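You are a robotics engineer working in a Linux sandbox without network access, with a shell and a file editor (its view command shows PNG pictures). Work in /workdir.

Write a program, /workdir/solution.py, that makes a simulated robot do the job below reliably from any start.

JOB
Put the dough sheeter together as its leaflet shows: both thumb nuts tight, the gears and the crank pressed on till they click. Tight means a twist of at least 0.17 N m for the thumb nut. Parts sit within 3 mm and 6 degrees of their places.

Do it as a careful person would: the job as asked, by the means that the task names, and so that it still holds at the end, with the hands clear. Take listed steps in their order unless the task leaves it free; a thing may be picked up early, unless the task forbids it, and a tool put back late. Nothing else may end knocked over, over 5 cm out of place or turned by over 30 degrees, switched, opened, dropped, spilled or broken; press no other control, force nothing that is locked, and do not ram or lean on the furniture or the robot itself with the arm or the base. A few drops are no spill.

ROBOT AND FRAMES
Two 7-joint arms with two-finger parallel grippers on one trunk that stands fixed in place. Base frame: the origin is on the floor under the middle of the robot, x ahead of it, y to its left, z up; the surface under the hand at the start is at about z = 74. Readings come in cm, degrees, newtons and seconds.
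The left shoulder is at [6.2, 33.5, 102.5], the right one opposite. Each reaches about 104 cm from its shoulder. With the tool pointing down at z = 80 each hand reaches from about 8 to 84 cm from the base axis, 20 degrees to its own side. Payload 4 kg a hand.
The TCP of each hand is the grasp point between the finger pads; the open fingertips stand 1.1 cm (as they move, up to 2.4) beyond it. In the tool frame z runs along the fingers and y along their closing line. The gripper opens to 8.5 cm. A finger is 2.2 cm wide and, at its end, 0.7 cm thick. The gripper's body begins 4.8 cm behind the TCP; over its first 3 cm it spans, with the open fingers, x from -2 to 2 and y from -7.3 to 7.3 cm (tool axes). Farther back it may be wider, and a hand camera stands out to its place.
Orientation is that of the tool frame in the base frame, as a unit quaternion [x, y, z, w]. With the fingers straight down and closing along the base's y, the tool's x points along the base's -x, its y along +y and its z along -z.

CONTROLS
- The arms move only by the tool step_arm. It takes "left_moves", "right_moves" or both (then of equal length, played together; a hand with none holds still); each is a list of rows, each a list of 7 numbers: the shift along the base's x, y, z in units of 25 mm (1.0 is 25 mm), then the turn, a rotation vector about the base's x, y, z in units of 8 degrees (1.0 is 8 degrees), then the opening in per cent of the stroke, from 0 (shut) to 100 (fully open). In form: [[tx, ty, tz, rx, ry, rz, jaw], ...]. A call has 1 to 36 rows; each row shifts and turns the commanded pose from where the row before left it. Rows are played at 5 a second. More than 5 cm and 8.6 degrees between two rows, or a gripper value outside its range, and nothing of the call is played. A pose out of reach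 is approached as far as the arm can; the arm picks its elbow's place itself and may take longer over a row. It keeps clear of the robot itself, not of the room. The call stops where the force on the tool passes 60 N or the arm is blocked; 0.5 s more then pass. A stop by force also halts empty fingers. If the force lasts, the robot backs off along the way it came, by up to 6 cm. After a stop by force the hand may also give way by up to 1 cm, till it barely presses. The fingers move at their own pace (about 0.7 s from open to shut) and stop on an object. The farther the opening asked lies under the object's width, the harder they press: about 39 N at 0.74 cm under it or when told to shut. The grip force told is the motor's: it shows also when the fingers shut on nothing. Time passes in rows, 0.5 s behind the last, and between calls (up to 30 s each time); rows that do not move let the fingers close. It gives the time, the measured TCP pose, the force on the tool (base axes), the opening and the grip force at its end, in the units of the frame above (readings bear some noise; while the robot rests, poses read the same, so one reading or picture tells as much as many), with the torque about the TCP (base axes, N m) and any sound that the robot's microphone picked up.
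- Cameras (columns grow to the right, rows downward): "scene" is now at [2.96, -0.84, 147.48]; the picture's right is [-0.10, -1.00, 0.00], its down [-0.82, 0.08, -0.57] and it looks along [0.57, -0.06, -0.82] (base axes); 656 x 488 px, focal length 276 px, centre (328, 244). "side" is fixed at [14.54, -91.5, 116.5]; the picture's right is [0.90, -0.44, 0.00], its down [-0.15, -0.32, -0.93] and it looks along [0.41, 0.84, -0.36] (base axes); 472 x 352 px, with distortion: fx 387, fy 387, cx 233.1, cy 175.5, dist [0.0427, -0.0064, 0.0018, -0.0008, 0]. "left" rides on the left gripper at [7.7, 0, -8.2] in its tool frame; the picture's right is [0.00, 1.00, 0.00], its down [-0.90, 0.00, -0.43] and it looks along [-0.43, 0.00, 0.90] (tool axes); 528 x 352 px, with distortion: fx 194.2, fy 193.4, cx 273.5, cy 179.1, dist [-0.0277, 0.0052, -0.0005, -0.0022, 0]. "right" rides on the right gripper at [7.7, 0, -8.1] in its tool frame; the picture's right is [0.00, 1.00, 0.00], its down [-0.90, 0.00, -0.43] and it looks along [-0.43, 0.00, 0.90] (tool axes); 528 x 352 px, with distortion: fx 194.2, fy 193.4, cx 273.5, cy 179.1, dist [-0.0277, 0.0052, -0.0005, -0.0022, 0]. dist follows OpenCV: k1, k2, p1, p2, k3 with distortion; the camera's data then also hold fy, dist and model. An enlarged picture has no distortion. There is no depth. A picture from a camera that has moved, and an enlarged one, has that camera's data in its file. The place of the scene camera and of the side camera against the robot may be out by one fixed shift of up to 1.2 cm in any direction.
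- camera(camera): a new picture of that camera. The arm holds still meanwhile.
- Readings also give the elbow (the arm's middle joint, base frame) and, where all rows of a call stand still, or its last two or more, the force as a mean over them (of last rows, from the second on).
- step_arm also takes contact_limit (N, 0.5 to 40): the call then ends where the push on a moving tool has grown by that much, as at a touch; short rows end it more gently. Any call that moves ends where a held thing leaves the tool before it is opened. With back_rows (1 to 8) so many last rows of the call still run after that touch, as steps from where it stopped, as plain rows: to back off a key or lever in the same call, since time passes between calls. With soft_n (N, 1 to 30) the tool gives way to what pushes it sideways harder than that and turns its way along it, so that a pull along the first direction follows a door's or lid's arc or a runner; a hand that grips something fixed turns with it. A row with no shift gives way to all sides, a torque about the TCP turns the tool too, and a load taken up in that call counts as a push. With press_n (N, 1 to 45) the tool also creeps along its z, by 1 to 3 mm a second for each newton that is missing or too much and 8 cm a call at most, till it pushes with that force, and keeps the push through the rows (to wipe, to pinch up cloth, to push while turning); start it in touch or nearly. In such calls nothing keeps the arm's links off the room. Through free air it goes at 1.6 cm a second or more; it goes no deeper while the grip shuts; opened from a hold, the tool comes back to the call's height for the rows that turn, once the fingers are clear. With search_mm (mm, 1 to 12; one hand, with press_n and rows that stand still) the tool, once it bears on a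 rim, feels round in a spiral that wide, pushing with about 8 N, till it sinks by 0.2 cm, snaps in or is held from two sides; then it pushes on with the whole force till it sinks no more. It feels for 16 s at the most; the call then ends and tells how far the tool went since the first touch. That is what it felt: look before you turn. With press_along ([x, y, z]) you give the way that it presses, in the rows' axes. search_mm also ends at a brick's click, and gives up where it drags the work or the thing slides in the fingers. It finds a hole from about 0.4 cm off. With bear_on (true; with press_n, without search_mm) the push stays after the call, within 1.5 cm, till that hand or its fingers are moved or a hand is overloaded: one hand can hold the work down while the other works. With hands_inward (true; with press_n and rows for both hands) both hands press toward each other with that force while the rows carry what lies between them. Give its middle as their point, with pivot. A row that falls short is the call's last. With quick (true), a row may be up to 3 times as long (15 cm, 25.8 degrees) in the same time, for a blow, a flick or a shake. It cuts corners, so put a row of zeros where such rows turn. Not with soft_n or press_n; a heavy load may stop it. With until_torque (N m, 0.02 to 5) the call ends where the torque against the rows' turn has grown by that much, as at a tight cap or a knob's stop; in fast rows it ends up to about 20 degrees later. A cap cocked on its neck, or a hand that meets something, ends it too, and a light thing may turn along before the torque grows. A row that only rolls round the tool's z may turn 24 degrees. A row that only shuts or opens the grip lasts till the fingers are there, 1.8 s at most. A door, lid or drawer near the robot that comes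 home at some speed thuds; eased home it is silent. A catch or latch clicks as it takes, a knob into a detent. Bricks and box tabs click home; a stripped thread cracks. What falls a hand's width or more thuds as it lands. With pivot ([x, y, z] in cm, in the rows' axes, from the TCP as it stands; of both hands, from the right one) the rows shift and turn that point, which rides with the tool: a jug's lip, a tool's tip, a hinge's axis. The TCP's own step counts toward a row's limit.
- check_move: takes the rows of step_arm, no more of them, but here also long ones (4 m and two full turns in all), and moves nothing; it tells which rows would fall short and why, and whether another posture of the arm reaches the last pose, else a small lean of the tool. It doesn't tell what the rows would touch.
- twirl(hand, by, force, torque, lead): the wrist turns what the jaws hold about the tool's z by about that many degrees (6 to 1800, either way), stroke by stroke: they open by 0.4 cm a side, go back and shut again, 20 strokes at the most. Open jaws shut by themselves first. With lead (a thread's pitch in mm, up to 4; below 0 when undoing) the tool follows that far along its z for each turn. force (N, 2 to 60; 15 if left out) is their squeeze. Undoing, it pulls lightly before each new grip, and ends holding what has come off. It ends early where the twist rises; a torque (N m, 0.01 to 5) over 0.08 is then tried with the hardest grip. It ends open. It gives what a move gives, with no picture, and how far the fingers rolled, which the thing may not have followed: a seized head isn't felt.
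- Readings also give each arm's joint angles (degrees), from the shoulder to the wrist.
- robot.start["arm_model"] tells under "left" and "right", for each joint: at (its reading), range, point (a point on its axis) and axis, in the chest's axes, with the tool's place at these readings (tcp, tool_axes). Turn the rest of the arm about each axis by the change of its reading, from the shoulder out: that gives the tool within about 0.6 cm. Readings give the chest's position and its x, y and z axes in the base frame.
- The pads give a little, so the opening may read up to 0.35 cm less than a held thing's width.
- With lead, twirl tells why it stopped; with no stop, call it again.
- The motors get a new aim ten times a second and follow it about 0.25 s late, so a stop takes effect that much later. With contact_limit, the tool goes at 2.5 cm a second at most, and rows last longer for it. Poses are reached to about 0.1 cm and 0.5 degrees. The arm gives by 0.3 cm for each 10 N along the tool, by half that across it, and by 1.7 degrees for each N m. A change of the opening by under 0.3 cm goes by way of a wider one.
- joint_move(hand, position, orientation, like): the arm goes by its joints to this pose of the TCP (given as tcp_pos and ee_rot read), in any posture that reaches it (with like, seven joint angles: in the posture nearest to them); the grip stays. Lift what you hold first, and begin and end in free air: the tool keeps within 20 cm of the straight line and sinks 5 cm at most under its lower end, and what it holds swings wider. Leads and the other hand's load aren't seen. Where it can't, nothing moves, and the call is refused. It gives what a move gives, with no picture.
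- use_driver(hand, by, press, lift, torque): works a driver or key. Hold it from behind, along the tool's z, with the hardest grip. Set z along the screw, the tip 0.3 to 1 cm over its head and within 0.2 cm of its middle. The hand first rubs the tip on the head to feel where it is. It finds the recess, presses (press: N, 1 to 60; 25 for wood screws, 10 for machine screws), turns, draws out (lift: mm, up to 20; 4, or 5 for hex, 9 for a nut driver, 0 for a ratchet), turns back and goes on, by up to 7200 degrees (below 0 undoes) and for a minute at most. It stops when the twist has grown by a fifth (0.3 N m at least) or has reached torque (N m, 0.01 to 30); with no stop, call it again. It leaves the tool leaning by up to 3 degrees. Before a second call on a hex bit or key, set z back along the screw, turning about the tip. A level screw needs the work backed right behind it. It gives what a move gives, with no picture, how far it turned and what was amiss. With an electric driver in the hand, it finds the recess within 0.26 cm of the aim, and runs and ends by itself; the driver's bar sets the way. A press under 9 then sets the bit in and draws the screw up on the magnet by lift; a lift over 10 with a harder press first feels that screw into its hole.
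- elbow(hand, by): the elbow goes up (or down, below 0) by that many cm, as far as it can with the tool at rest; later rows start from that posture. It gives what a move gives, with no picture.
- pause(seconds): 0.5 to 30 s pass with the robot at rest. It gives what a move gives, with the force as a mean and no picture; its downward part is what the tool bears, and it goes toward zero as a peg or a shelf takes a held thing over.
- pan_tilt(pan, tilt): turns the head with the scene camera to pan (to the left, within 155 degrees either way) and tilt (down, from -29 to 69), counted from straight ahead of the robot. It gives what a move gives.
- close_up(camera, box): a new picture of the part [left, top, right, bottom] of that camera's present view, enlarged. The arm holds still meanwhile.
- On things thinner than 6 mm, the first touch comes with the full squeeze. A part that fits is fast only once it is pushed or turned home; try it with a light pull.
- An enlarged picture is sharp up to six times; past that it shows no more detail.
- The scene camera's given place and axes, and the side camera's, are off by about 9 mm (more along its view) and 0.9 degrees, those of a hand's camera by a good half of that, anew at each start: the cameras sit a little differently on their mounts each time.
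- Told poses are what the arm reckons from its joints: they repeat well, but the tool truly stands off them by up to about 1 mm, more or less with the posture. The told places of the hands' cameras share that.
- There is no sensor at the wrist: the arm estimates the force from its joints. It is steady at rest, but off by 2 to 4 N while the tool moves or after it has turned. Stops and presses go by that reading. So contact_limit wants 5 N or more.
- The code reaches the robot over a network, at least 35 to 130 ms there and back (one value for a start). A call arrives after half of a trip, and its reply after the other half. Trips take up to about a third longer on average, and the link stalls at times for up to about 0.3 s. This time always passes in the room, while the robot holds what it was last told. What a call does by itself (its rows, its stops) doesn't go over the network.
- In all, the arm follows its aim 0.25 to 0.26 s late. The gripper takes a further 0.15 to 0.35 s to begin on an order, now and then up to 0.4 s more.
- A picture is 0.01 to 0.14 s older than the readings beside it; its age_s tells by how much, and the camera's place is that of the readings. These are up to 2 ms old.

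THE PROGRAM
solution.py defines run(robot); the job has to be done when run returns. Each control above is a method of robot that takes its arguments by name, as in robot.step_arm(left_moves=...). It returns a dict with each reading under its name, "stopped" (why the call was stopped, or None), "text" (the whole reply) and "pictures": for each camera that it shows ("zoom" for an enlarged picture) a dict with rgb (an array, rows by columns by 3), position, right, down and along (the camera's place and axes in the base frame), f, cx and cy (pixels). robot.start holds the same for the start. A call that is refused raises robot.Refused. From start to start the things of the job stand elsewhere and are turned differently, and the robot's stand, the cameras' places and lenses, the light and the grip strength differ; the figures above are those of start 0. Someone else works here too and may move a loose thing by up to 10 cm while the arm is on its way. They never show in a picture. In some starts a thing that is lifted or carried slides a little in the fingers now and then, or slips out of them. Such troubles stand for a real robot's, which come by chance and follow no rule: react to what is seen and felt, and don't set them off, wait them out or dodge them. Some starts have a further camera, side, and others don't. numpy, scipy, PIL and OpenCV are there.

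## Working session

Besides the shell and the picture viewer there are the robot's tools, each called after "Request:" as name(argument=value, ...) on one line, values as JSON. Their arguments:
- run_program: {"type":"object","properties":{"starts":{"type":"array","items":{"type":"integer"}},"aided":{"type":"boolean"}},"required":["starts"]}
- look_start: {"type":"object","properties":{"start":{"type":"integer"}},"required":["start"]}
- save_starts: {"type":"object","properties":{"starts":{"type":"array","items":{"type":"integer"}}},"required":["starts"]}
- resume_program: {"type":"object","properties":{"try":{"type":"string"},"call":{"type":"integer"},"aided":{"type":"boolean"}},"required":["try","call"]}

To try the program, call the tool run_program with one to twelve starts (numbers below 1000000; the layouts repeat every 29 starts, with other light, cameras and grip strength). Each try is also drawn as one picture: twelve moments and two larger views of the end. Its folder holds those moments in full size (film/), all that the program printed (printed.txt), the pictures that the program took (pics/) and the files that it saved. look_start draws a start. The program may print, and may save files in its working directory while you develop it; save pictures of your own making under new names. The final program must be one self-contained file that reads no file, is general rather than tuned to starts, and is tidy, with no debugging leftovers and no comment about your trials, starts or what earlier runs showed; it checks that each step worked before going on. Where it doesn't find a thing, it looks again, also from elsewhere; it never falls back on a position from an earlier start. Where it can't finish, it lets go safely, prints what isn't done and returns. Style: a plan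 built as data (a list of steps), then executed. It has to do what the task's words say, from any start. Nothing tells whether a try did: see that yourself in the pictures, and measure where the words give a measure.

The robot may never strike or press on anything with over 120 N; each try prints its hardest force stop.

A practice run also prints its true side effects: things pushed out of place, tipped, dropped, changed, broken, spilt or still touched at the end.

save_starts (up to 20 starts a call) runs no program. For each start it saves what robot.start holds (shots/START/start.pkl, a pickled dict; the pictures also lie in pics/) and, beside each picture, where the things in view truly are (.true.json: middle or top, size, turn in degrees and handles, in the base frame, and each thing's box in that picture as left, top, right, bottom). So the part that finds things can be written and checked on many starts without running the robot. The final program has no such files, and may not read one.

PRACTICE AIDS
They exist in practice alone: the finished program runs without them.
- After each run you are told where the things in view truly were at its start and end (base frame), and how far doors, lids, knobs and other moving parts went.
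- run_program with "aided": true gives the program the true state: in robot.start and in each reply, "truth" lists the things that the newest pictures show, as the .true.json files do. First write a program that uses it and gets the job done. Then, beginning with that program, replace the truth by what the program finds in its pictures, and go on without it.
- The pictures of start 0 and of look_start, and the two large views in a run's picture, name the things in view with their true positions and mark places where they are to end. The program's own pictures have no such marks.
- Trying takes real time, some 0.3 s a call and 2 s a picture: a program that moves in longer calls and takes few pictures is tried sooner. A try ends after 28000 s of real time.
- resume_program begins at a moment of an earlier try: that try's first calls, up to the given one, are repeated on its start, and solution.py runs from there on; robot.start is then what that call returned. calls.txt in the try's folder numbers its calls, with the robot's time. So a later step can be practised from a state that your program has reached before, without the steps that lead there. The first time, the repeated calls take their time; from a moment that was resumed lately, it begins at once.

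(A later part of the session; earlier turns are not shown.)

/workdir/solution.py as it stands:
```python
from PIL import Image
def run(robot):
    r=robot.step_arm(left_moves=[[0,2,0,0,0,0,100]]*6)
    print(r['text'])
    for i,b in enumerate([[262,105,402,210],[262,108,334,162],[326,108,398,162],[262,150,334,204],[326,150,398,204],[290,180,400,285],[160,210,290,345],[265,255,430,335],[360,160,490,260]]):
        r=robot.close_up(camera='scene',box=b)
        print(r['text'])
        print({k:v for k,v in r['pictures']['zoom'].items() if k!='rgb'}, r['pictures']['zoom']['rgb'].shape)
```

View /workdir/view/a.png

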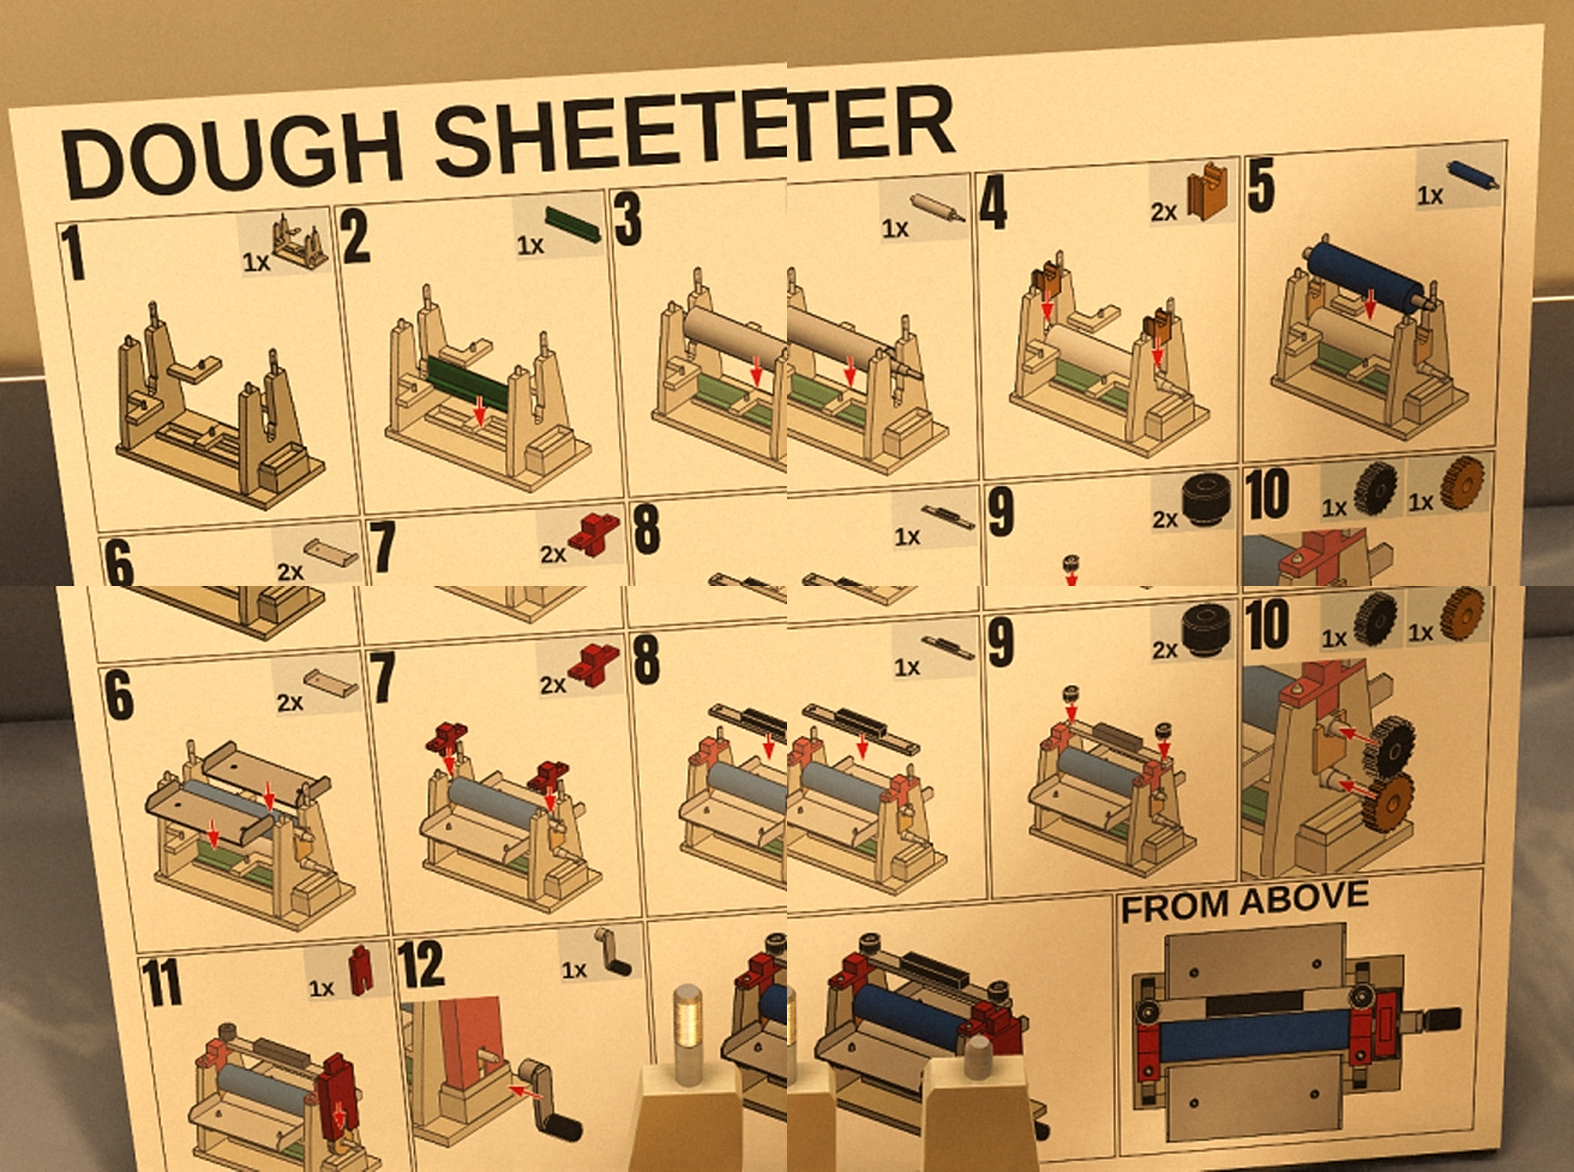

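View /workdir/view/b.png

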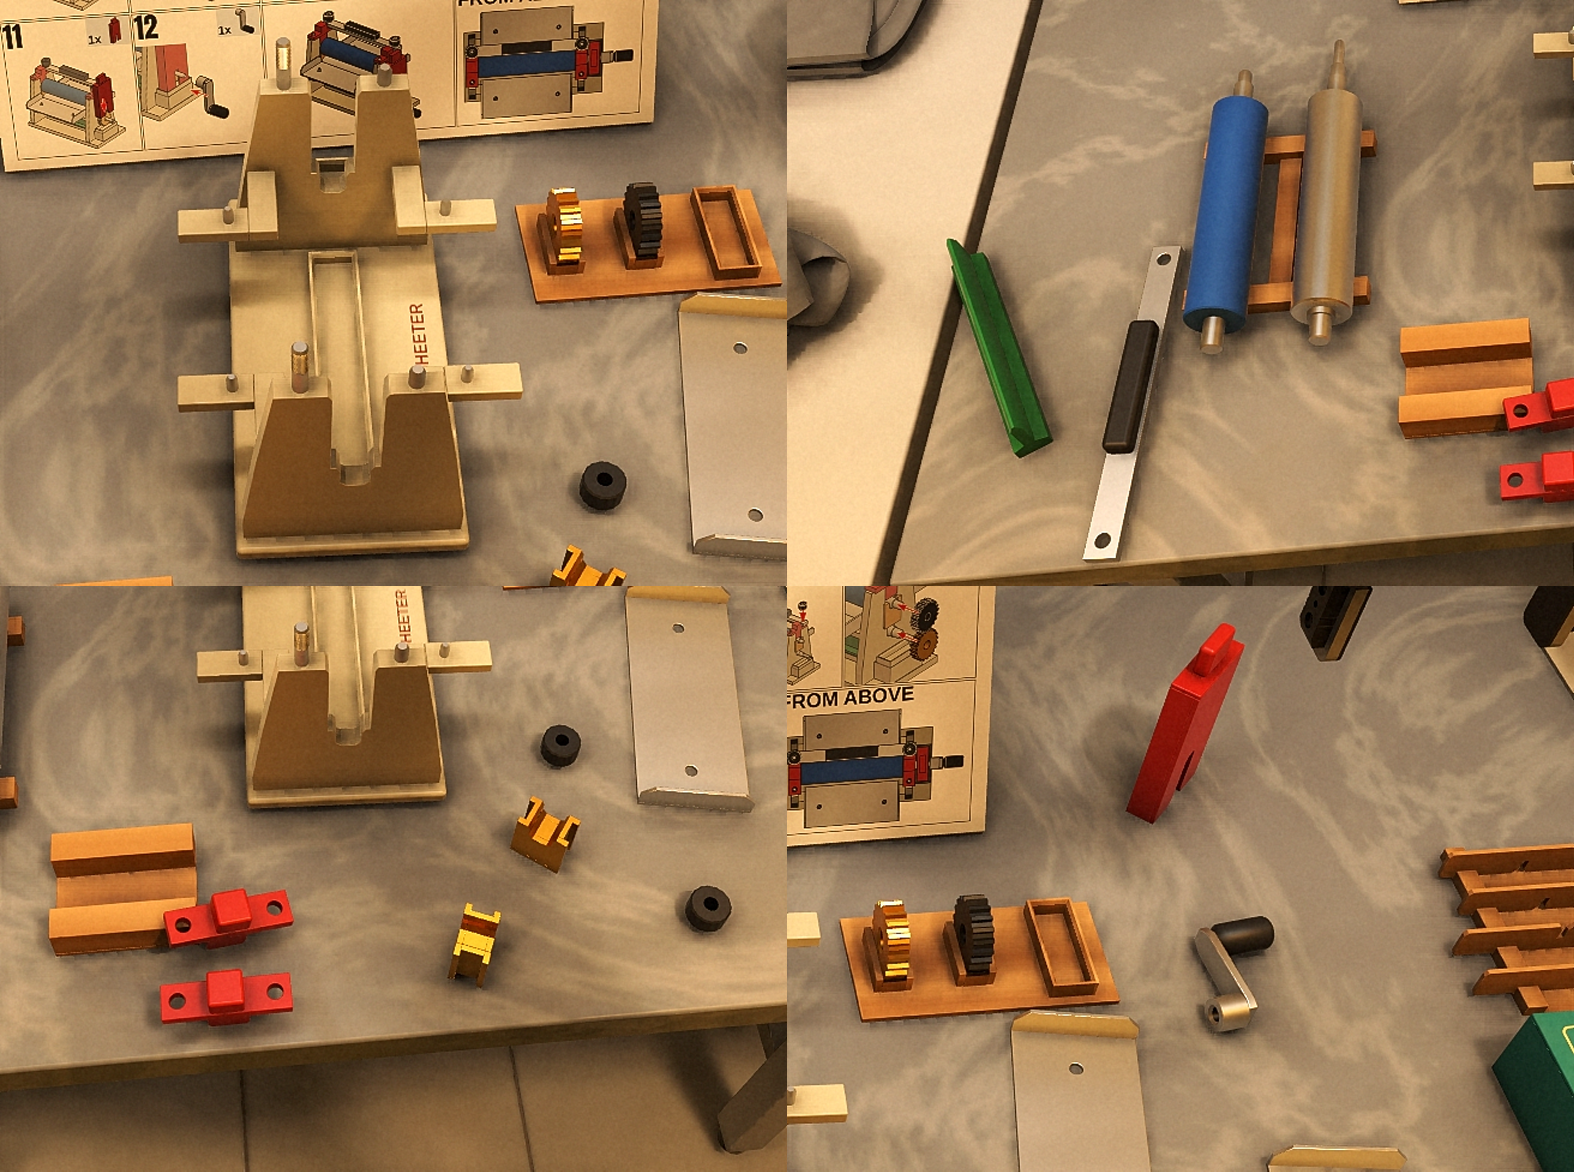

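View /workdir/runs/003_start0/film.png

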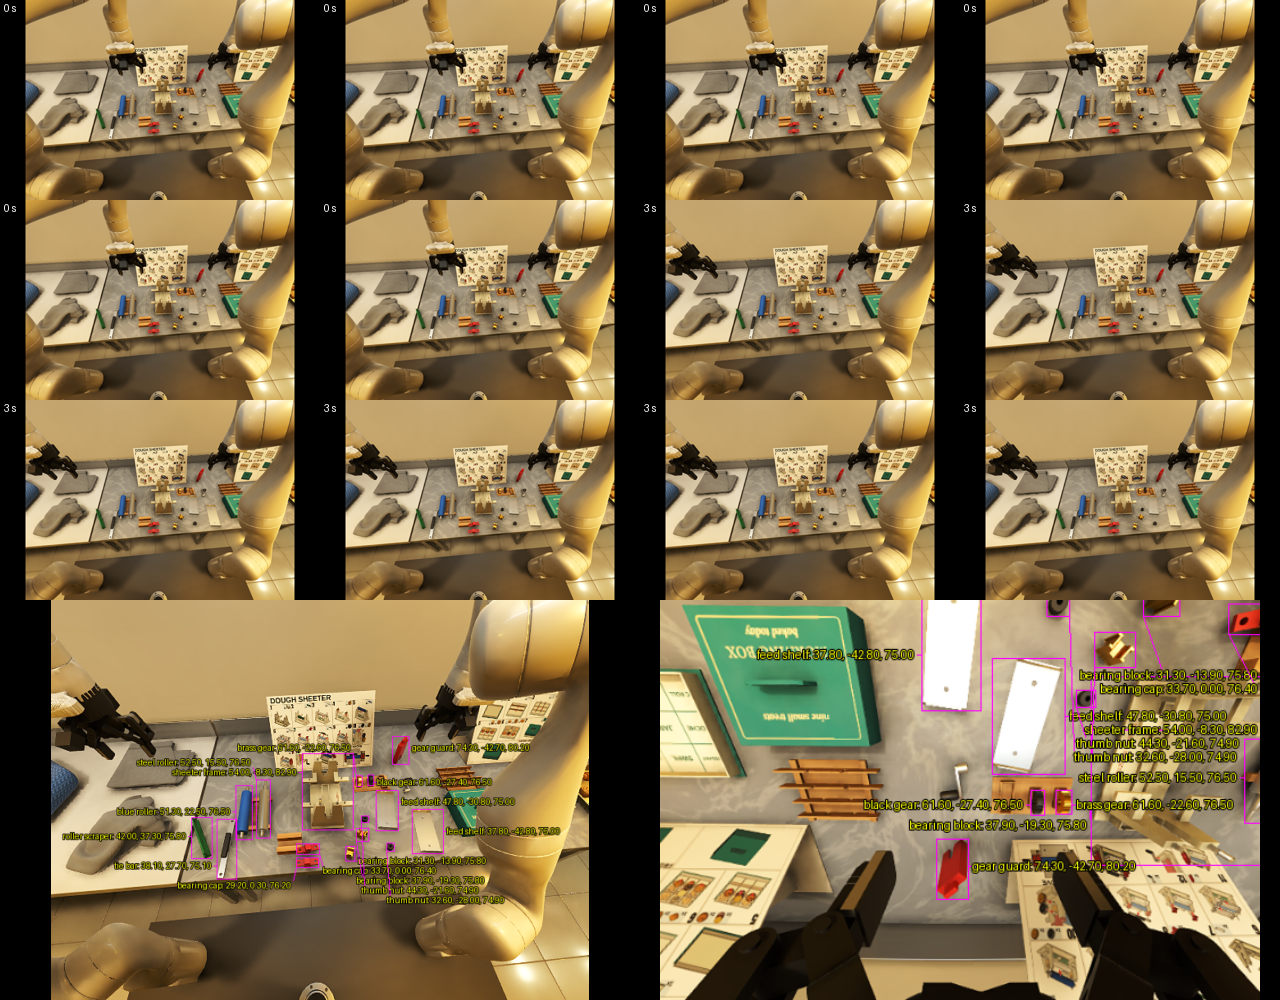

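```bash
cd /workdir; cat > tools/truth.py <<'E'
import json,glob
def truth(s):
    out=[]
    for f in sorted(glob.glob(f'/workdir/shots/{s}/pics/*.true.json')):
        for t in json.load(open(f))['things']:
            if not any(o['name']==t['name'] and o['centre']==t['centre'] for o in out): out.append(t)
    return out
E
python3 - <<'E'
import sys; sys.path.insert(0,'tools')
from truth import *
import collections
T={s:truth(s) for s in range(29)}
names=collections.OrderedDict()
for s in T:
    for t in T[s]: names.setdefault(t['name'],[]).append((s,t))
print({k for s in T for t in T[s] for k in t})
for n,l in names.items():
    print('==',n,len(l),{tuple(t['size']) for s,t in l})
    print('; '.join(f"{s}:{t['centre'][0]:.0f},{t['centre'][1]:.0f},{t['centre'][2]} y{t['yaw']:.0f}"+(f" t{t['tilt']}" if t['tilt'] else '') for s,t in l))
E
```

```text
{'centre', 'box', 'yaw', 'name', 'size', 'tilt', 'foot_top_z'}
== sheeter frame 29 {(24.8, 17.6, 17.8)}
0:54,-8,82.9 y-2; 1:66,2,82.9 y-78; 2:56,11,82.9 y-81; 3:52,13,82.9 y-98; 4:57,1,82.9 y-96; 5:53,13,82.9 y-88; 6:58,18,82.9 y-94; 7:52,7,82.9 y-96; 8:46,-2,82.9 y-92; 9:44,3,82.9 y-99; 10:70,16,82.9 y3; 11:58,7,82.9 y-88; 12:52,8,82.9 y-81; 13:58,-3,82.9 y-90; 14:55,13,82.9 y-86; 15:58,2,82.9 y-86; 16:62,1,82.9 y-79; 17:64,4,82.9 y-180; 18:53,17,82.9 y-90; 19:51,-6,82.9 y98; 20:64,4,82.9 y-82; 21:51,12,82.9 y-99; 22:52,8,82.9 y-93; 23:50,17,82.9 y-78; 24:56,12,82.9 y-89; 25:53,12,82.9 y-90; 26:51,2,82.9 y-88; 27:47,-4,82.9 y-90; 28:52,9,82.9 y-91
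== roller scraper 29 {(16.0, 2.2, 3.7)}
0:42,37,75.8 y27; 1:69,39,75.8 y-166; 2:42,45,75.8 y10; 3:48,52,75.8 y0; 4:43,42,75.8 y-163; 5:48,54,75.8 y-111; 6:48,56,75.8 y0; 7:32,39,75.8 y98; 8:28,31,75.8 y-70; 9:47,41,75.8 y-5; 10:69,56,75.8 y-138; 11:35,24,75.8 y-94; 12:54,48,75.8 y13; 13:47,40,75.8 y145; 14:38,50,75.8 y3; 15:53,44,75.8 y158; 16:46,45,75.8 y-124; 17:58,46,75.8 y165; 18:43,61,75.8 y40; 19:41,39,75.8 y46; 20:50,46,75.8 y-157; 21:35,45,75.8 y11; 22:28,45,75.8 y110; 23:27,55,75.8 y-84; 24:42,53,75.8 y1; 25:41,43,75.8 y-1; 26:33,40,75.8 y-81; 27:36,35,75.8 y163; 28:52,51,75.8 y-17
== steel roller 29 {(4.0, 4.0, 25.7)}
0:52,16,76.5 y-90 t90; 1:62,20,76.5 y-90 t90; 2:58,30,76.5 y-90 t90; 3:48,30,76.5 y-90 t90; 4:53,20,76.5 y-90 t90; 5:58,30,76.5 y-90 t90; 6:58,36,76.5 y-90 t90; 7:52,26,76.5 y-90 t90; 8:48,16,76.5 y-90 t90; 9:48,20,76.5 y-90 t90; 10:68,30,76.5 y-90 t90; 11:58,26,76.5 y-90 t90; 12:48,26,76.5 y-90 t90; 13:58,16,76.5 y-90 t90; 14:53,30,76.5 y-90 t90; 15:53,20,76.5 y-90 t90; 16:58,20,76.5 y-90 t90; 17:63,26,76.5 y-90 t90; 18:53,36,76.5 y-90 t90; 19:48,16,76.5 y-90 t90; 20:63,26,76.5 y-90 t90; 21:48,30,76.5 y-90 t90; 22:48,30,76.5 y-90 t90; 23:48,36,76.5 y-90 t90; 24:53,30,76.5 y-90 t90; 25:48,30,76.5 y-90 t90; 26:53,20,76.5 y-90 t90; 27:48,16,76.5 y-90 t90; 28:52,26,76.5 y-90 t90
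== blue roller 29 {(4.0, 4.0, 23.2)}
0:51,22,76.5 y-90 t90; 1:61,28,76.5 y-90 t90; 2:56,38,76.5 y-90 t90; 3:46,38,76.5 y-90 t90; 4:51,28,76.5 y-90 t90; 5:56,38,76.5 y-90 t90; 6:56,42,76.5 y-90 t90; 7:51,32,76.5 y-90 t90; 8:46,22,76.5 y-90 t90; 9:46,28,76.5 y-90 t90; 10:66,38,76.5 y-90 t90; 11:56,32,76.5 y-90 t90; 12:46,32,76.5 y-90 t90; 13:56,22,76.5 y-90 t90; 14:51,38,76.5 y-90 t90; 15:51,28,76.5 y-90 t90; 16:56,28,76.5 y-90 t90; 17:61,32,76.5 y-90 t90; 18:51,42,76.5 y-90 t90; 19:46,22,76.5 y-90 t90; 20:61,32,76.5 y-90 t90; 21:46,38,76.5 y-90 t90; 22:46,38,76.5 y-90 t90; 23:46,42,76.5 y-90 t90; 24:51,38,76.5 y-90 t90; 25:46,38,76.5 y-90 t90; 26:51,28,76.5 y-90 t90; 27:46,22,76.5 y-90 t90; 28:51,32,76.5 y-90 t90
== bearing block 58 {(2.0, 3.2, 3.7)}
0:31,-14,75.8 y-113; 0:38,-19,75.8 y143; 1:49,-6,75.8 y-9; 1:64,-18,75.8 y139; 2:39,33,75.8 y-28; 2:43,5,75.8 y-4; 3:34,3,75.8 y-20; 3:26,-21,75.8 y59; 4:33,19,75.8 y106; 4:42,-12,75.8 y-14; 5:37,33,75.8 y103; 5:42,36,75.8 y179; 6:39,34,75.8 y95; 6:44,15,75.8 y-91; 7:65,12,75.8 y31; 7:33,-9,75.8 y-84; 8:58,-7,75.8 y-10; 8:25,-2,75.8 y1; 9:28,-12,75.8 y-35; 9:26,-24,75.8 y98; 10:48,29,75.8 y16; 10:64,2,75.8 y27; 11:34,7,75.8 y114; 11:45,3,75.8 y168; 12:30,24,75.8 y-125; 12:30,29,75.8 y-89; 13:59,-31,75.8 y33; 13:36,-21,75.8 y118; 14:31,31,75.8 y143; 14:36,36,75.8 y-136; 15:31,-4,75.8 y142; 15:36,1,75.8 y115; 16:48,6,75.8 y-4; 16:37,-8,75.8 y-119; 17:43,27,75.8 y-2; 17:43,-5,75.8 y-9; 18:66,18,75.8 y-69; 18:32,10,75.8 y-144; 19:25,5,75.8 y164; 19:34,-12,75.8 y-41; 20:50,6,75.8 y128; 20:50,-6,75.8 y111; 21:36,-8,75.8 y33; 21:36,-2,75.8 y2; 22:31,34,75.8 y-32; 22:29,29,75.8 y-163; 23:32,7,75.8 y59; 23:25,11,75.8 y-56; 24:30,24,75.8 y-84; 24:35,38,75.8 y-74; 25:47,-9,75.8 y102; 25:25,35,75.8 y59; 26:51,-16,75.8 y124; 26:63,-1,75.8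 y-165; 27:34,-20,75.8 y-25; 27:34,-15,75.8 y-102; 28:37,27,75.8 y-1; 28:34,34,75.8 y14
== bearing cap 58 {(2.0, 7.2, 4.4)}
0:34,0,76.4 y-170 t10; 0:29,0,76.2 y1; 1:44,18,76.3 y167 t7; 1:47,8,76.7 y-90; 2:42,21,76.6 y-171 t2; 2:75,15,76.2 y-7; 3:25,18,76.3 y86 t42; 3:30,33,76.2 y-60; 4:31,27,76.2 y10; 4:43,-3,76.2 y0; 5:38,-7,76.2 y89; 5:38,0,76.2 y90; 6:39,43,76.2 y-103; 6:35,21,76.2 y169; 7:30,15,76.2 y41; 7:32,-21,76.2 y179; 8:27,-11,76.2 y70; 8:32,12,75.2 y149 t75; 9:28,-4,76.2 y15; 9:26,6,76.2 y25; 10:48,8,76.2 y178; 10:56,-4,76.2 y-113; 11:72,13,76.2 y13; 11:42,14,76.7 y-90; 12:28,38,76.2 y137; 12:28,1,76.2 y-2; 13:40,20,76.2 y161; 13:39,-3,76.2 y38; 14:31,24,76.3 y-102 t8; 14:34,6,76.2 y-137; 15:30,13,76.3 y89 t42; 15:42,-12,76.2 y-66; 16:38,22,76.2 y1; 16:43,0,76.2 y112; 17:67,15,76.2 y88; 17:52,-11,76.2 y105; 18:33,42,76.2 y-35; 18:41,22,76.2 y-10 t3; 19:32,8,76.7 y-90; 19:28,-9,76.2 y-161; 20:43,28,76.2 y-151; 20:40,11,76.2 y-35; 21:28,37,76.2 y152; 21:30,4,76.2 y3; 22:34,14,76.3 y167 t8; 22:28,-2,76.2 y-149; 23:34,55,76.2 y-159; 23:27,18,75.0 y61 t90; 24:37,24,76.7 y-90; 24:33,1,76.2 y-4; 25:28,48,76.2 y-21; 25:35,9,76.2 y-160; 26:33,22,76.2 y67; 26:35,-1,76.2 y169; 27:30,24,76.2 y148; 27:33,-6,76.2 y51; 28:37,15,76.7 y-115; 28:31,-2,76.2 y159
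== feed shelf 58 {(16.4, 7.0, 2.0)}
0:48,-31,75.0 y-10; 0:38,-43,75.0 y-7; 1:50,-22,75.0 y-45; 1:53,-36,75.0 y-5; 2:53,-16,75.0 y14; 2:50,-33,75.0 y2; 3:38,-21,75.0 y166; 3:35,-34,75.0 y-9; 4:42,-26,75.0 y0; 4:41,-40,75.0 y-87; 5:56,-11,75.0 y-111; 5:48,-31,75.0 y8; 6:43,-7,75.0 y176; 6:49,-20,75.0 y-1; 7:51,-18,75.0 y-98; 7:44,-33,75.0 y4; 8:34,-22,75.0 y-11; 8:35,-46,75.0 y-26; 9:42,-27,75.0 y-14; 9:35,-41,75.0 y154; 10:53,-19,75.0 y-2; 10:56,-33,75.0 y173; 11:54,-17,75.0 y124; 11:44,-35,75.0 y0; 12:34,-19,75.0 y-151; 12:34,-36,75.0 y-32; 13:43,-32,75.0 y-2; 13:48,-46,75.0 y163; 14:44,-18,75.0 y-1; 14:38,-31,75.0 y-32; 15:46,-20,75.0 y-176; 15:39,-38,75.0 y28; 16:46,-24,75.0 y-10; 16:49,-43,75.0 y11; 17:54,-20,75.0 y171; 17:47,-31,75.0 y-5; 18:44,-6,75.0 y11; 18:40,-26,75.0 y27; 19:41,-33,75.0 y180; 19:36,-45,75.0 y164; 20:55,-20,75.0 y75; 20:52,-36,75.0 y-172; 21:32,-16,75.0 y2; 21:39,-32,75.0 y172; 22:35,-18,75.0 y4; 22:36,-30,75.0 y7; 23:35,-10,75.0 y-170; 23:36,-22,75.0 y6; 24:47,-14,75.0 y-84; 24:42,-31,75.0 y-170; 25:33,-14,75.0 y-17; 25:40,-29,75.0 y-35; 26:48,-28,75.0 y7; 26:40,-40,75.0 y167; 27:43,-30,75.0 y20; 27:36,-42,75.0 y0; 28:46,-21,75.0 y1; 28:41,-34,75.0 y8
== tie bar 29 {(21.8, 2.0, 2.2)}
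0:38,28,75.1 y-3; 1:68,33,75.1 y0; 2:66,48,75.1 y159; 3:38,44,75.1 y-173; 4:50,34,75.1 y6; 5:66,45,75.1 y15; 6:60,51,75.1 y-9; 7:60,41,75.1 y165; 8:44,36,75.1 y131; 9:37,34,75.1 y-172; 10:75,43,75.1 y175; 11:44,50,75.1 y77; 12:46,39,75.1 y-3; 13:54,30,75.1 y2; 14:50,43,75.1 y2; 15:35,29,75.1 y96; 16:56,33,75.1 y-1; 17:66,39,75.1 y-8; 18:43,49,75.1 y-4; 19:25,26,75.1 y-86; 20:72,39,75.1 y3; 21:56,51,75.1 y33; 22:44,47,75.1 y-151; 23:48,48,75.1 y-178; 24:40,46,75.1 y13; 25:56,48,75.1 y1; 26:53,38,75.1 y14; 27:46,28,75.1 y-1; 28:53,42,75.1 y-172
== gear guard 29 {(1.9, 5.8, 12.4)}
0:74,-43,80.2 y-133; 1:61,-34,76.0 y138 t88; 2:76,-20,80.2 y4; 3:45,-6,80.2 y81; 4:74,-30,80.2 y148; 5:45,-14,80.2 y58; 6:70,-25,80.2 y-94; 7:38,-40,80.2 y81; 8:60,-34,80.7 y-94 t2; 9:58,-46,80.2 y-128; 10:48,-10,80.2 y151; 11:77,-22,80.2 y30; 12:56,-32,80.2 y-40; 13:47,-20,80.2 y-64; 14:74,-18,80.2 y162; 15:74,-26,80.2 y-126; 16:58,-16,80.2 y96; 17:72,-23,80.6 y-90; 18:55,1,80.2 y92; 19:66,-29,80.2 y-13; 20:45,-19,80.2 y77; 21:67,-19,80.2 y49; 22:36,1,80.2 y-149; 23:64,-28,80.2 y53; 24:32,-10,80.2 y-62; 25:71,-19,80.2 y25; 26:69,-40,80.2 y121; 27:50,-40,80.2 y-51; 28:63,-2,74.9 y-109 t90
== thumb nut 58 {(2.4, 2.4, 1.9)}
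0:44,-22,74.9 y162; 0:33,-28,74.9 y17; 1:42,-4,74.9 y-168; 1:60,-46,74.9 y106; 2:37,28,74.9 y-81; 2:52,-8,74.9 y150; 3:29,2,74.9 y57; 3:54,-4,74.9 y50; 4:33,-16,74.9 y102; 4:43,-19,74.9 y66; 5:46,-7,74.9 y119; 5:35,6,74.9 y-97; 6:36,2,74.9 y149; 6:36,9,74.9 y-135; 7:37,-16,74.9 y-156; 7:72,-14,74.9 y-6; 8:32,-2,74.9 y0; 8:49,-25,74.9 y-94; 9:36,-14,74.9 y-25; 9:45,-18,74.9 y-163; 10:81,-3,74.9 y58; 10:71,2,74.9 y-1; 11:40,-26,74.9 y167; 11:40,1,74.9 y84; 12:26,24,74.9 y80; 12:50,-35,74.9 y110; 13:45,-14,74.9 y-71; 13:53,-21,74.9 y-128; 14:42,3,74.9 y107; 14:52,-10,74.9 y-103; 15:43,-2,74.9 y-117; 15:39,-6,74.9 y89; 16:59,-22,74.9 y65; 16:46,-13,74.9 y-180; 17:48,-1,74.9 y-129; 17:77,-11,74.9 y-95; 18:66,5,74.9 y-160; 18:40,13,74.9 y38; 19:26,-24,74.9 y-29; 19:35,-24,74.9 y-84; 20:47,-1,74.9 y77; 20:41,2,74.9 y-161; 21:48,-14,74.9 y-135; 21:48,-6,74.9 y99; 22:25,8,74.9 y-48; 22:41,-10,74.9 y-175; 23:47,-6,74.9 y149; 23:26,6,74.9 y-89; 24:36,29,74.9 y-35; 24:39,3,74.9 y53; 25:30,9,74.9 y67; 25:46,-17,74.9 y68; 26:30,10,74.9 y-7; 26:37,-14,74.9 y-72; 27:37,-51,74.9 y179; 27:24,-6,74.9 y-125; 28:67,7,74.9 y-169; 28:40,-11,74.9 y81
== brass gear 29 {(4.2, 4.2, 1.2)}
0:62,-23,76.5 y-180 t90; 1:72,-18,76.5 y-180 t90; 2:67,-8,76.5 y180 t90; 3:57,-8,76.5 y-180 t90; 4:62,-18,76.5 y180 t90; 5:67,-8,76.5 y-180 t90; 6:67,-3,76.5 y180 t90; 7:62,-13,76.5 y-180 t90; 8:57,-23,76.5 y180 t90; 9:57,-18,76.5 y-180 t90; 10:77,-8,76.5 y-180 t90; 11:67,-13,76.5 y-180 t90; 12:57,-13,76.5 y180 t90; 13:67,-23,76.5 y-180 t90; 14:62,-8,76.5 y180 t90; 15:62,-18,76.5 y180 t90; 16:67,-18,76.5 y-180 t90; 17:72,-13,76.5 y180 t90; 18:62,-3,76.5 y180 t90; 19:57,-23,76.5 y-180 t90; 20:72,-13,76.5 y180 t90; 21:57,-8,76.5 y-180 t90; 22:57,-8,76.5 y-180 t90; 23:57,-3,76.5 y180 t90; 24:62,-8,76.5 y180 t90; 25:57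,-8,76.5 y180 t90; 26:62,-18,76.5 y180 t90; 27:57,-23,76.5 y-180 t90; 28:62,-13,76.5 y-180 t90
== black gear 29 {(4.2, 4.2, 1.2)}
0:62,-27,76.5 y-180 t90; 1:72,-22,76.5 y-180 t90; 2:67,-12,76.5 y180 t90; 3:57,-12,76.5 y-180 t90; 4:62,-22,76.5 y180 t90; 5:67,-12,76.5 y-180 t90; 6:67,-7,76.5 y180 t90; 7:62,-17,76.5 y-180 t90; 8:57,-27,76.5 y180 t90; 9:57,-22,76.5 y-180 t90; 10:77,-12,76.5 y-180 t90; 11:67,-17,76.5 y-180 t90; 12:57,-17,76.5 y180 t90; 13:67,-27,76.5 y-180 t90; 14:62,-12,76.5 y180 t90; 15:62,-22,76.5 y180 t90; 16:67,-22,76.5 y-180 t90; 17:72,-17,76.5 y180 t90; 18:62,-7,76.5 y180 t90; 19:57,-27,76.5 y-180 t90; 20:72,-17,76.5 y180 t90; 21:57,-12,76.5 y-180 t90; 22:57,-12,76.5 y-180 t90; 23:57,-7,76.5 y180 t90; 24:62,-12,76.5 y180 t90; 25:57,-12,76.5 y180 t90; 26:62,-22,76.5 y180 t90; 27:57,-27,76.5 y-180 t90; 28:62,-17,76.5 y-180 t90
```

```bash
cd /workdir; python3 - <<'E'
import pickle, numpy as np
from scipy.spatial.transform import Rotation as Ro
np.set_printoptions(precision=3,suppress=True,linewidth=200)
for s in range(29):
    d=pickle.load(open(f'shots/{s}/start.pkl','rb'))
    p=d['pictures']
    o=[]
    for h in ('left','right'):
        R=Ro.from_quat(d[h+'_ee_rot']).as_matrix()
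        o+= [d[h+'_tcp_pos'], R.T@(p[h]['position']-d[h+'_tcp_pos']), p[h]['f'],p[h]['cx'],p[h]['cy']]
    print(s,list(p),p['scene']['f'],p['scene']['position'],d['head pan, tilt'],*o, d['chest position'])
E
mkdir -p dev; cat > dev/base.py <<'E'
import numpy as np, time, pickle, os
from scipy.spatial.transform import Rotation as Ro
np.set_printoptions(precision=3,suppress=True,linewidth=200)
def unit(v): v=np.asarray(v,float); return v/np.linalg.norm(v)
def rot(axis,deg): return Ro.from_rotvec(unit(axis)*np.radians(deg)).as_matrix()
X,Y,Z=np.eye(3)
DOWN=np.diag([-1.,1,-1])
def down(yaw=0): return rot(Z,yaw)@DOWN
class Bot:
    def __init__(s,robot):
        s.r=robot; s.s=dict(robot.start); s.jaw={'left':100,'right':100}; s.shots=[]
    def call(s,name,**k):
        t=time.time()
        r=getattr(s.r,name)(**k); s.s.update(r); s.last=r; s.dt=time.time()-t
        return r
    def pose(s,h): return np.array(s.s[h+'_tcp_pos']),Ro.from_quat(s.s[h+'_ee_rot']).as_matrix()
    def rows(s,h,p,R,step=4.5,turn=8.):
        p0,R0=s.pose(h)
        if p is None: p=p0
        if R is None: R=R0
        d=np.asarray(p)-p0; w=np.degrees(Ro.from_matrix(R@R0.T).as_rotvec())
        n=int(max(1,np.ceil(np.linalg.norm(d)/step),np.ceil(np.linalg.norm(w)/turn)))
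        return [[*map(float,d/n/2.5),*map(float,w/n/8),s.jaw[h]]]*n
    def move(s,h,p=None,R=None,jaw=None,step=4.5,say=True,**k):
        if jaw is not None: s.jaw[h]=float(jaw)
        rows=s.rows(h,p,R,step)
        for i in range(0,len(rows),36):
            r=s.call('step_arm',**{h+'_moves':rows[i:i+36]},**k)
            if r['stopped']: break
        q,Q=s.pose(h)
        if say: print('move',h,q,'err',q-p if p is not None else '',np.degrees(Ro.from_matrix(Q@R.T).as_rotvec()) if R is not None else '','F',r[h+'_wrist_force'],'w',r[h+'_grip_width'],'j',r[h+'_joint angles'],r['stopped'] or '','t',r['time'],'dt %.1f'%s.dt)
        return r
    def shot(s,cam,target=None,zoom=1,tag=''):
        if target is None and zoom==1:
            r=s.call('camera',camera=cam); p=r['pictures'][cam]
        else:
            c=s.r.start['pictures'][cam] if cam in s.r.start.get('pictures',{}) else CAM[cam]
            H,W=(352,528) if cam in('left','right') else (488,656)
            if cam in('left','right'):
                q,Q=s.pose(cam); C=Q@CAMR; o=q+Q@CAMP
            else:
                C=np.c_[c['right'],c['down'],c['along']]; o=np.array(c['position'])
            v=C.T@(np.asarray(target)-o); u=np.array([c['cx'],c['cy']])+c['f']*v[:2]/v[2]
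            hw=np.array([W,H])/zoom/2; u=np.clip(u,hw,[W,H]-hw)
            r=s.call('close_up',camera=cam,box=[float(a) for a in (*(u-hw),*(u+hw))]); p=r['pictures']['zoom']
        p=dict(p); p['cam']=cam; p['tag']=tag; p['state']={k:v for k,v in s.s.items() if k not in('pictures','text')}
        s.shots.append(p)
        print('shot',len(s.shots)-1,cam,tag,p['f'],p['rgb'].shape,'dt %.1f'%s.dt)
        return p
    def save(s): pickle.dump(s.shots,open('shots.pkl','wb'))
CAMP=np.array([7.7,0,-8.15]); a=np.radians(25.55)
CAMR=np.c_[[0,1,0],[-np.cos(a),0,-np.sin(a)],[-np.sin(a),0,np.cos(a)]]
def viewpose(target,yaw,pitch,dist,up=12):
    """camera looks at target; pitch 0 = straight down, + = looking along heading yaw"""
    R=rot(Z,yaw)@rot(Y,-(pitch+up-25.55))@DOWN
    d=rot(Z,yaw)@np.array([np.sin(np.radians(pitch)),0,-np.cos(np.radians(pitch))])
    return np.asarray(target)-d*dist-R@CAMP,R
E
cat dev/base.py > solution.py; cat >> solution.py <<'E'
def run(robot):
    print(os.getcwd(), os.cpu_count())
    t=time.time(); a=np.random.rand(1000,1000); a@a; sum(i*i for i in range(3000000)); print('cpu',time.time()-t)
    b=Bot(robot)
    F=np.array([t for t in robot.start['truth'] if t['name']=='sheeter frame'][0]['centre']) if isinstance(robot.start['truth'],list) else None
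    print(robot.start['truth'])
    b.move('right',[40,-45,110],down(0))
    for yaw,pitch,dist in [(0,0,30),(0,35,32),(-45,35,32),(-90,35,32),(-90,65,38),(-90,10,32),(-135,35,32),(-180,35,32),(-225,30,32),(-270,20,32)]:
        p,R=viewpose(F,yaw,pitch,dist)
        r=b.call('check_move',left_moves=b.rows('left',p,R)); print({k:v for k,v in r.items() if k!='truth'})
        b.move('left',p,R)
        b.shot('left',F,2,f'{yaw} {pitch}')
    print(b.last['text'], list(b.last))
    b.move('left',[40,20,115],down(-150))
    b.move('left',[40,45,110],down(-45))
    for yaw,pitch,dist in [(0,0,30),(0,35,32),(0,70,32),(45,35,32),(90,35,32),(90,65,38),(90,10,32),(135,35,32),(180,35,32),(225,30,32)]:
        p,R=viewpose(F,yaw,pitch,dist)
        r=b.call('check_move',right_moves=b.rows('right',p,R)); print({k:v for k,v in r.items() if k!='truth'})
        b.move('right',p,R)
        b.shot('right',F,2,f'{yaw} {pitch}')
    b.move('right',[40,-45,110],down(90))
    b.shot('scene',F,6)
    b.shot('right')
    b.save()
E
```

```text
0 ['scene', 'right', 'left', 'side'] 275.6 [  2.96  -0.84 147.48] [-5.7, 55.2] [45.26, 8.12, 112.02] [ 7.65  -0.065 -8.09 ] 194.2 273.5 179.1 [52.85, -39.45, 104.99] [ 7.734 -0.06  -8.125] 194.2 273.5 179.1 [0.01, -0.0, 102.48]
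1 ['scene', 'right', 'left', 'side'] 261.6 [  3.66  -1.14 148.34] [-7.0, 49.7] [51.14, 18.44, 103.3] [ 7.56   0.034 -8.08 ] 194.2 273.5 179.1 [46.36, -28.39, 109.02] [ 7.66 -0.1  -8.12] 194.2 273.5 179.1 [0.01, -0.01, 102.48]
2 ['scene', 'right', 'left', 'side'] 320.4 [  3.39   1.01 147.99] [6.4, 51.9] [42.78, 16.97, 109.67] [ 7.63 -0.03 -8.12] 194.2 273.5 179.1 [44.45, -11.72, 104.64] [ 7.7  -0.09 -8.13] 194.2 273.5 179.1 [0.01, 0.0, 102.47]
3 ['scene', 'right', 'left', 'side'] 253.5 [  2.43   1.1  146.97] [7.7, 58.7] [42.66, 17.21, 111.25] [ 7.7  -0.09 -8.1 ] 194.2 273.5 179.1 [42.17, -18.21, 111.0] [ 7.754 -0.06  -8.146] 194.2 273.5 179.1 [-0.02, 0.0, 102.47]
4 ['scene', 'right', 'left', 'side'] 321.9 [  2.99   0.02 147.45] [0.2, 55.3] [53.78, 7.67, 104.09] [ 7.62 -0.05 -8.11] 194.2 273.5 179.1 [49.84, -37.91, 103.88] [ 7.726 -0.058 -8.105] 194.2 273.5 179.1 [0.01, -0.01, 102.47]
5 ['scene', 'right', 'left', 'side'] 262.4 [  2.67   2.16 147.42] [14.6, 55.6] [50.13, 20.85, 104.27] [ 7.64  0.08 -8.13] 194.2 273.5 179.1 [42.57, -17.32, 106.83] [ 7.65  -0.018 -8.1  ] 194.2 273.5 179.1 [-0.02, 0.02, 102.47]
6 ['scene', 'right', 'left', 'side'] 260.1 [  2.96   1.9  147.67] [12.5, 54.0] [40.69, 21.35, 109.36] [ 7.63   0.024 -8.1  ] 194.2 273.5 179.1 [50.6, -19.8, 102.84] [ 7.68 -0.06 -8.14] 194.2 273.5 179.1 [0.0, -0.0, 102.47]
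7 ['scene', 'right', 'left', 'side'] 269.1 [  2.74   0.64 147.23] [4.4, 56.9] [42.52, 17.52, 108.49] [ 7.65   0.095 -8.08 ] 194.2 273.5 179.1 [45.73, -29.37, 106.86] [ 7.594 -0.056 -8.125] 194.2 273.5 179.1 [-0.01, -0.0, 102.47]
8 ['scene', 'right', 'left', 'side'] 298.5 [  2.41  -0.62 146.91] [-4.4, 59.1] [44.82, 9.91, 110.6] [ 7.59 -0.04 -8.12] 194.2 273.5 179.1 [47.99, -40.36, 101.7] [ 7.724 -0.059 -8.115] 194.2 273.5 179.1 [0.0, 0.01, 102.49]
9 ['scene', 'right', 'left', 'side'] 319.2 [  2.33  -0.69 146.85] [-5.0, 59.6] [45.65, 5.55, 101.38] [ 7.64   0.095 -8.1  ] 194.2 273.5 179.1 [46.83, -27.53, 106.76] [ 7.62  -0.085 -8.08 ] 194.2 273.5 179.1 [0.0, -0.0, 102.49]
10 ['scene', 'right', 'left', 'side'] 333.9 [  2.91   1.91 147.61] [12.6, 54.3] [43.22, 15.65, 110.34] [ 7.75 -0.04 -8.11] 194.2 273.5 179.1 [48.96, -23.64, 102.96] [ 7.714  0.06  -8.105] 194.2 273.5 179.1 [0.01, -0.01, 102.48]
11 ['scene', 'right', 'left', 'side'] 252.5 [  2.54   2.03 147.27] [14.0, 56.7] [51.59, 16.91, 102.98] [ 7.784  0.021 -8.096] 194.2 273.5 179.1 [46.01, -29.06, 103.24] [ 7.684  0.095 -8.135] 194.2 273.5 179.1 [-0.02, 0.0, 102.47]
12 ['scene', 'right', 'left', 'side'] 287.1 [  2.66   0.11 147.13] [0.8, 57.6] [43.81, 14.02, 108.43] [ 7.74   0.081 -8.12 ] 194.2 273.5 179.1 [51.56, -17.17, 103.03] [ 7.67  0.08 -8.12] 194.2 273.5 179.1 [0.0, 0.01, 102.49]
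13 ['scene', 'right', 'left', 'side'] 305.2 [  2.37   0.03 146.85] [0.2, 59.6] [37.4, 3.61, 105.45] [ 7.734 -0.087 -8.096] 194.2 273.5 179.1 [43.9, -32.07, 108.52] [ 7.784  0.01  -8.116] 194.2 273.5 179.1 [-0.0, 0.0, 102.47]
14 ['scene', 'right', 'left', 'side'] 310.0 [  2.78   1.27 147.34] [8.6, 56.2] [43.35, 15.38, 108.04] [ 7.75   0.055 -8.09 ] 194.2 273.5 179.1 [41.06, -20.79, 110.59] [ 7.634  0.061 -8.115] 194.2 273.5 179.1 [0.02, 0.0, 102.48]
15 ['scene', 'right', 'left', 'side'] 286.4 [  3.75  -0.5  148.39] [-3.1, 49.4] [45.18, 8.49, 102.76] [ 7.74  0.03 -8.1 ] 194.2 273.5 179.1 [49.99, -31.48, 101.67] [ 7.657  0.092 -8.114] 194.2 273.5 179.1 [-0.0, -0.0, 102.49]
16 ['scene', 'right', 'left', 'side'] 338.2 [  3.26   0.17 147.77] [1.0, 53.4] [45.53, 6.39, 107.8] [ 7.69   0.089 -8.09 ] 194.2 273.5 179.1 [47.47, -26.5, 107.55] [ 7.604  0.02  -8.115] 194.2 273.5 179.1 [0.0, -0.0, 102.47]
17 ['scene', 'right', 'left', 'side'] 287.4 [  4.47  -0.25 149.43] [-1.4, 43.3] [50.67, 19.76, 102.71] [ 7.62   0.035 -8.09 ] 194.2 273.5 179.1 [41.72, -19.39, 107.87] [ 7.714 -0.044 -8.096] 194.2 273.5 179.1 [0.0, -0.0, 102.46]
18 ['scene', 'right', 'left', 'side'] 284.6 [  3.26   2.26 148.11] [14.3, 51.2] [42.07, 18.58, 111.75] [ 7.59  0.02 -8.09] 194.2 273.5 179.1 [50.41, -20.19, 103.42] [ 7.696 -0.102 -8.134] 194.2 273.5 179.1 [0.0, 0.0, 102.47]
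19 ['scene', 'right', 'left', 'side'] 289.7 [  2.46  -0.38 146.94] [-2.7, 58.9] [54.25, -2.97, 110.47] [ 7.544  0.02  -8.095] 194.2 273.5 179.1 [44.36, -50.92, 105.05] [ 7.654 -0.126 -8.095] 194.2 273.5 179.1 [-0.0, 0.01, 102.47]
20 ['scene', 'right', 'left', 'side'] 335.6 [  3.9    0.4  148.57] [2.4, 48.3] [42.58, 17.35, 110.6] [ 7.61 -0.01 -8.09] 194.2 273.5 179.1 [50.24, -20.84, 105.82] [ 7.684 -0.089 -8.116] 194.2 273.5 179.1 [0.0, -0.01, 102.5]
21 ['scene', 'right', 'left', 'side'] 262.6 [  2.47   1.1  147.02] [7.7, 58.4] [50.0, 21.44, 102.19] [ 7.644 -0.049 -8.135] 194.2 273.5 179.1 [39.86, -22.96, 111.68] [ 7.718 -0.038 -8.161] 194.2 273.5 179.1 [-0.01, -0.0, 102.48]
22 ['scene', 'right', 'left', 'side'] 320.6 [  2.49   1.44 147.09] [10.1, 57.9] [43.12, 15.82, 110.16] [ 7.776 -0.1   -8.024] 194.2 273.5 179.1 [40.94, -20.93, 110.97] [ 7.79  0.05 -8.11] 194.2 273.5 179.1 [-0.01, -0.01, 102.49]
23 ['scene', 'right', 'left', 'side'] 273.3 [  2.29   2.39 147.11] [16.9, 57.8] [47.22, 26.91, 102.81] [ 7.76  0.04 -8.1 ] 194.2 273.5 179.1 [43.49, -14.89, 107.35] [ 7.626  0.09  -8.075] 194.2 273.5 179.1 [0.0, 0.01, 102.49]
24 ['scene', 'right', 'left', 'side'] 246.7 [  2.61   1.94 147.3 ] [13.3, 56.4] [46.53, 27.98, 106.91] [ 7.64   0.023 -8.08 ] 194.2 273.5 179.1 [44.29, -12.38, 104.35] [ 7.65 -0.05 -8.11] 194.2 273.5 179.1 [-0.0, 0.0, 102.49]
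25 ['scene', 'right', 'left', 'side'] 250.3 [  2.47   1.28 147.03] [9.0, 58.2] [48.36, 24.76, 107.07] [ 7.66  0.06 -8.13] 194.2 273.5 179.1 [42.59, -17.46, 111.46] [ 7.614  0.01  -8.105] 194.2 273.5 179.1 [-0.01, 0.01, 102.5]
26 ['scene', 'right', 'left', 'side'] 270.7 [  2.82   0.21 147.29] [1.5, 56.5] [44.38, 11.96, 105.64] [ 7.69 -0.07 -8.08] 194.2 273.5 179.1 [51.18, -36.3, 102.66] [ 7.764 -0.02  -8.126] 194.2 273.5 179.1 [0.0, -0.0, 102.49]
27 ['scene', 'right', 'left', 'side'] 323.7 [  2.36  -0.94 146.89] [-6.8, 59.3] [37.45, -3.78, 110.04] [ 7.664 -0.041 -8.115] 194.2 273.5 179.1 [48.19, -42.41, 108.02] [ 7.764 -0.044 -8.136] 194.2 273.5 179.1 [-0.0, -0.0, 102.48]
28 ['scene', 'right', 'left', 'side'] 296.8 [  2.69   1.18 147.25] [8.0, 56.8] [44.22, 12.76, 108.74] [ 7.69   0.065 -8.09 ] 194.2 273.5 179.1 [47.33, -26.67, 105.47] [ 7.61  0.   -8.12] 194.2 273.5 179.1 [-0.0, 0.01, 102.48]
```

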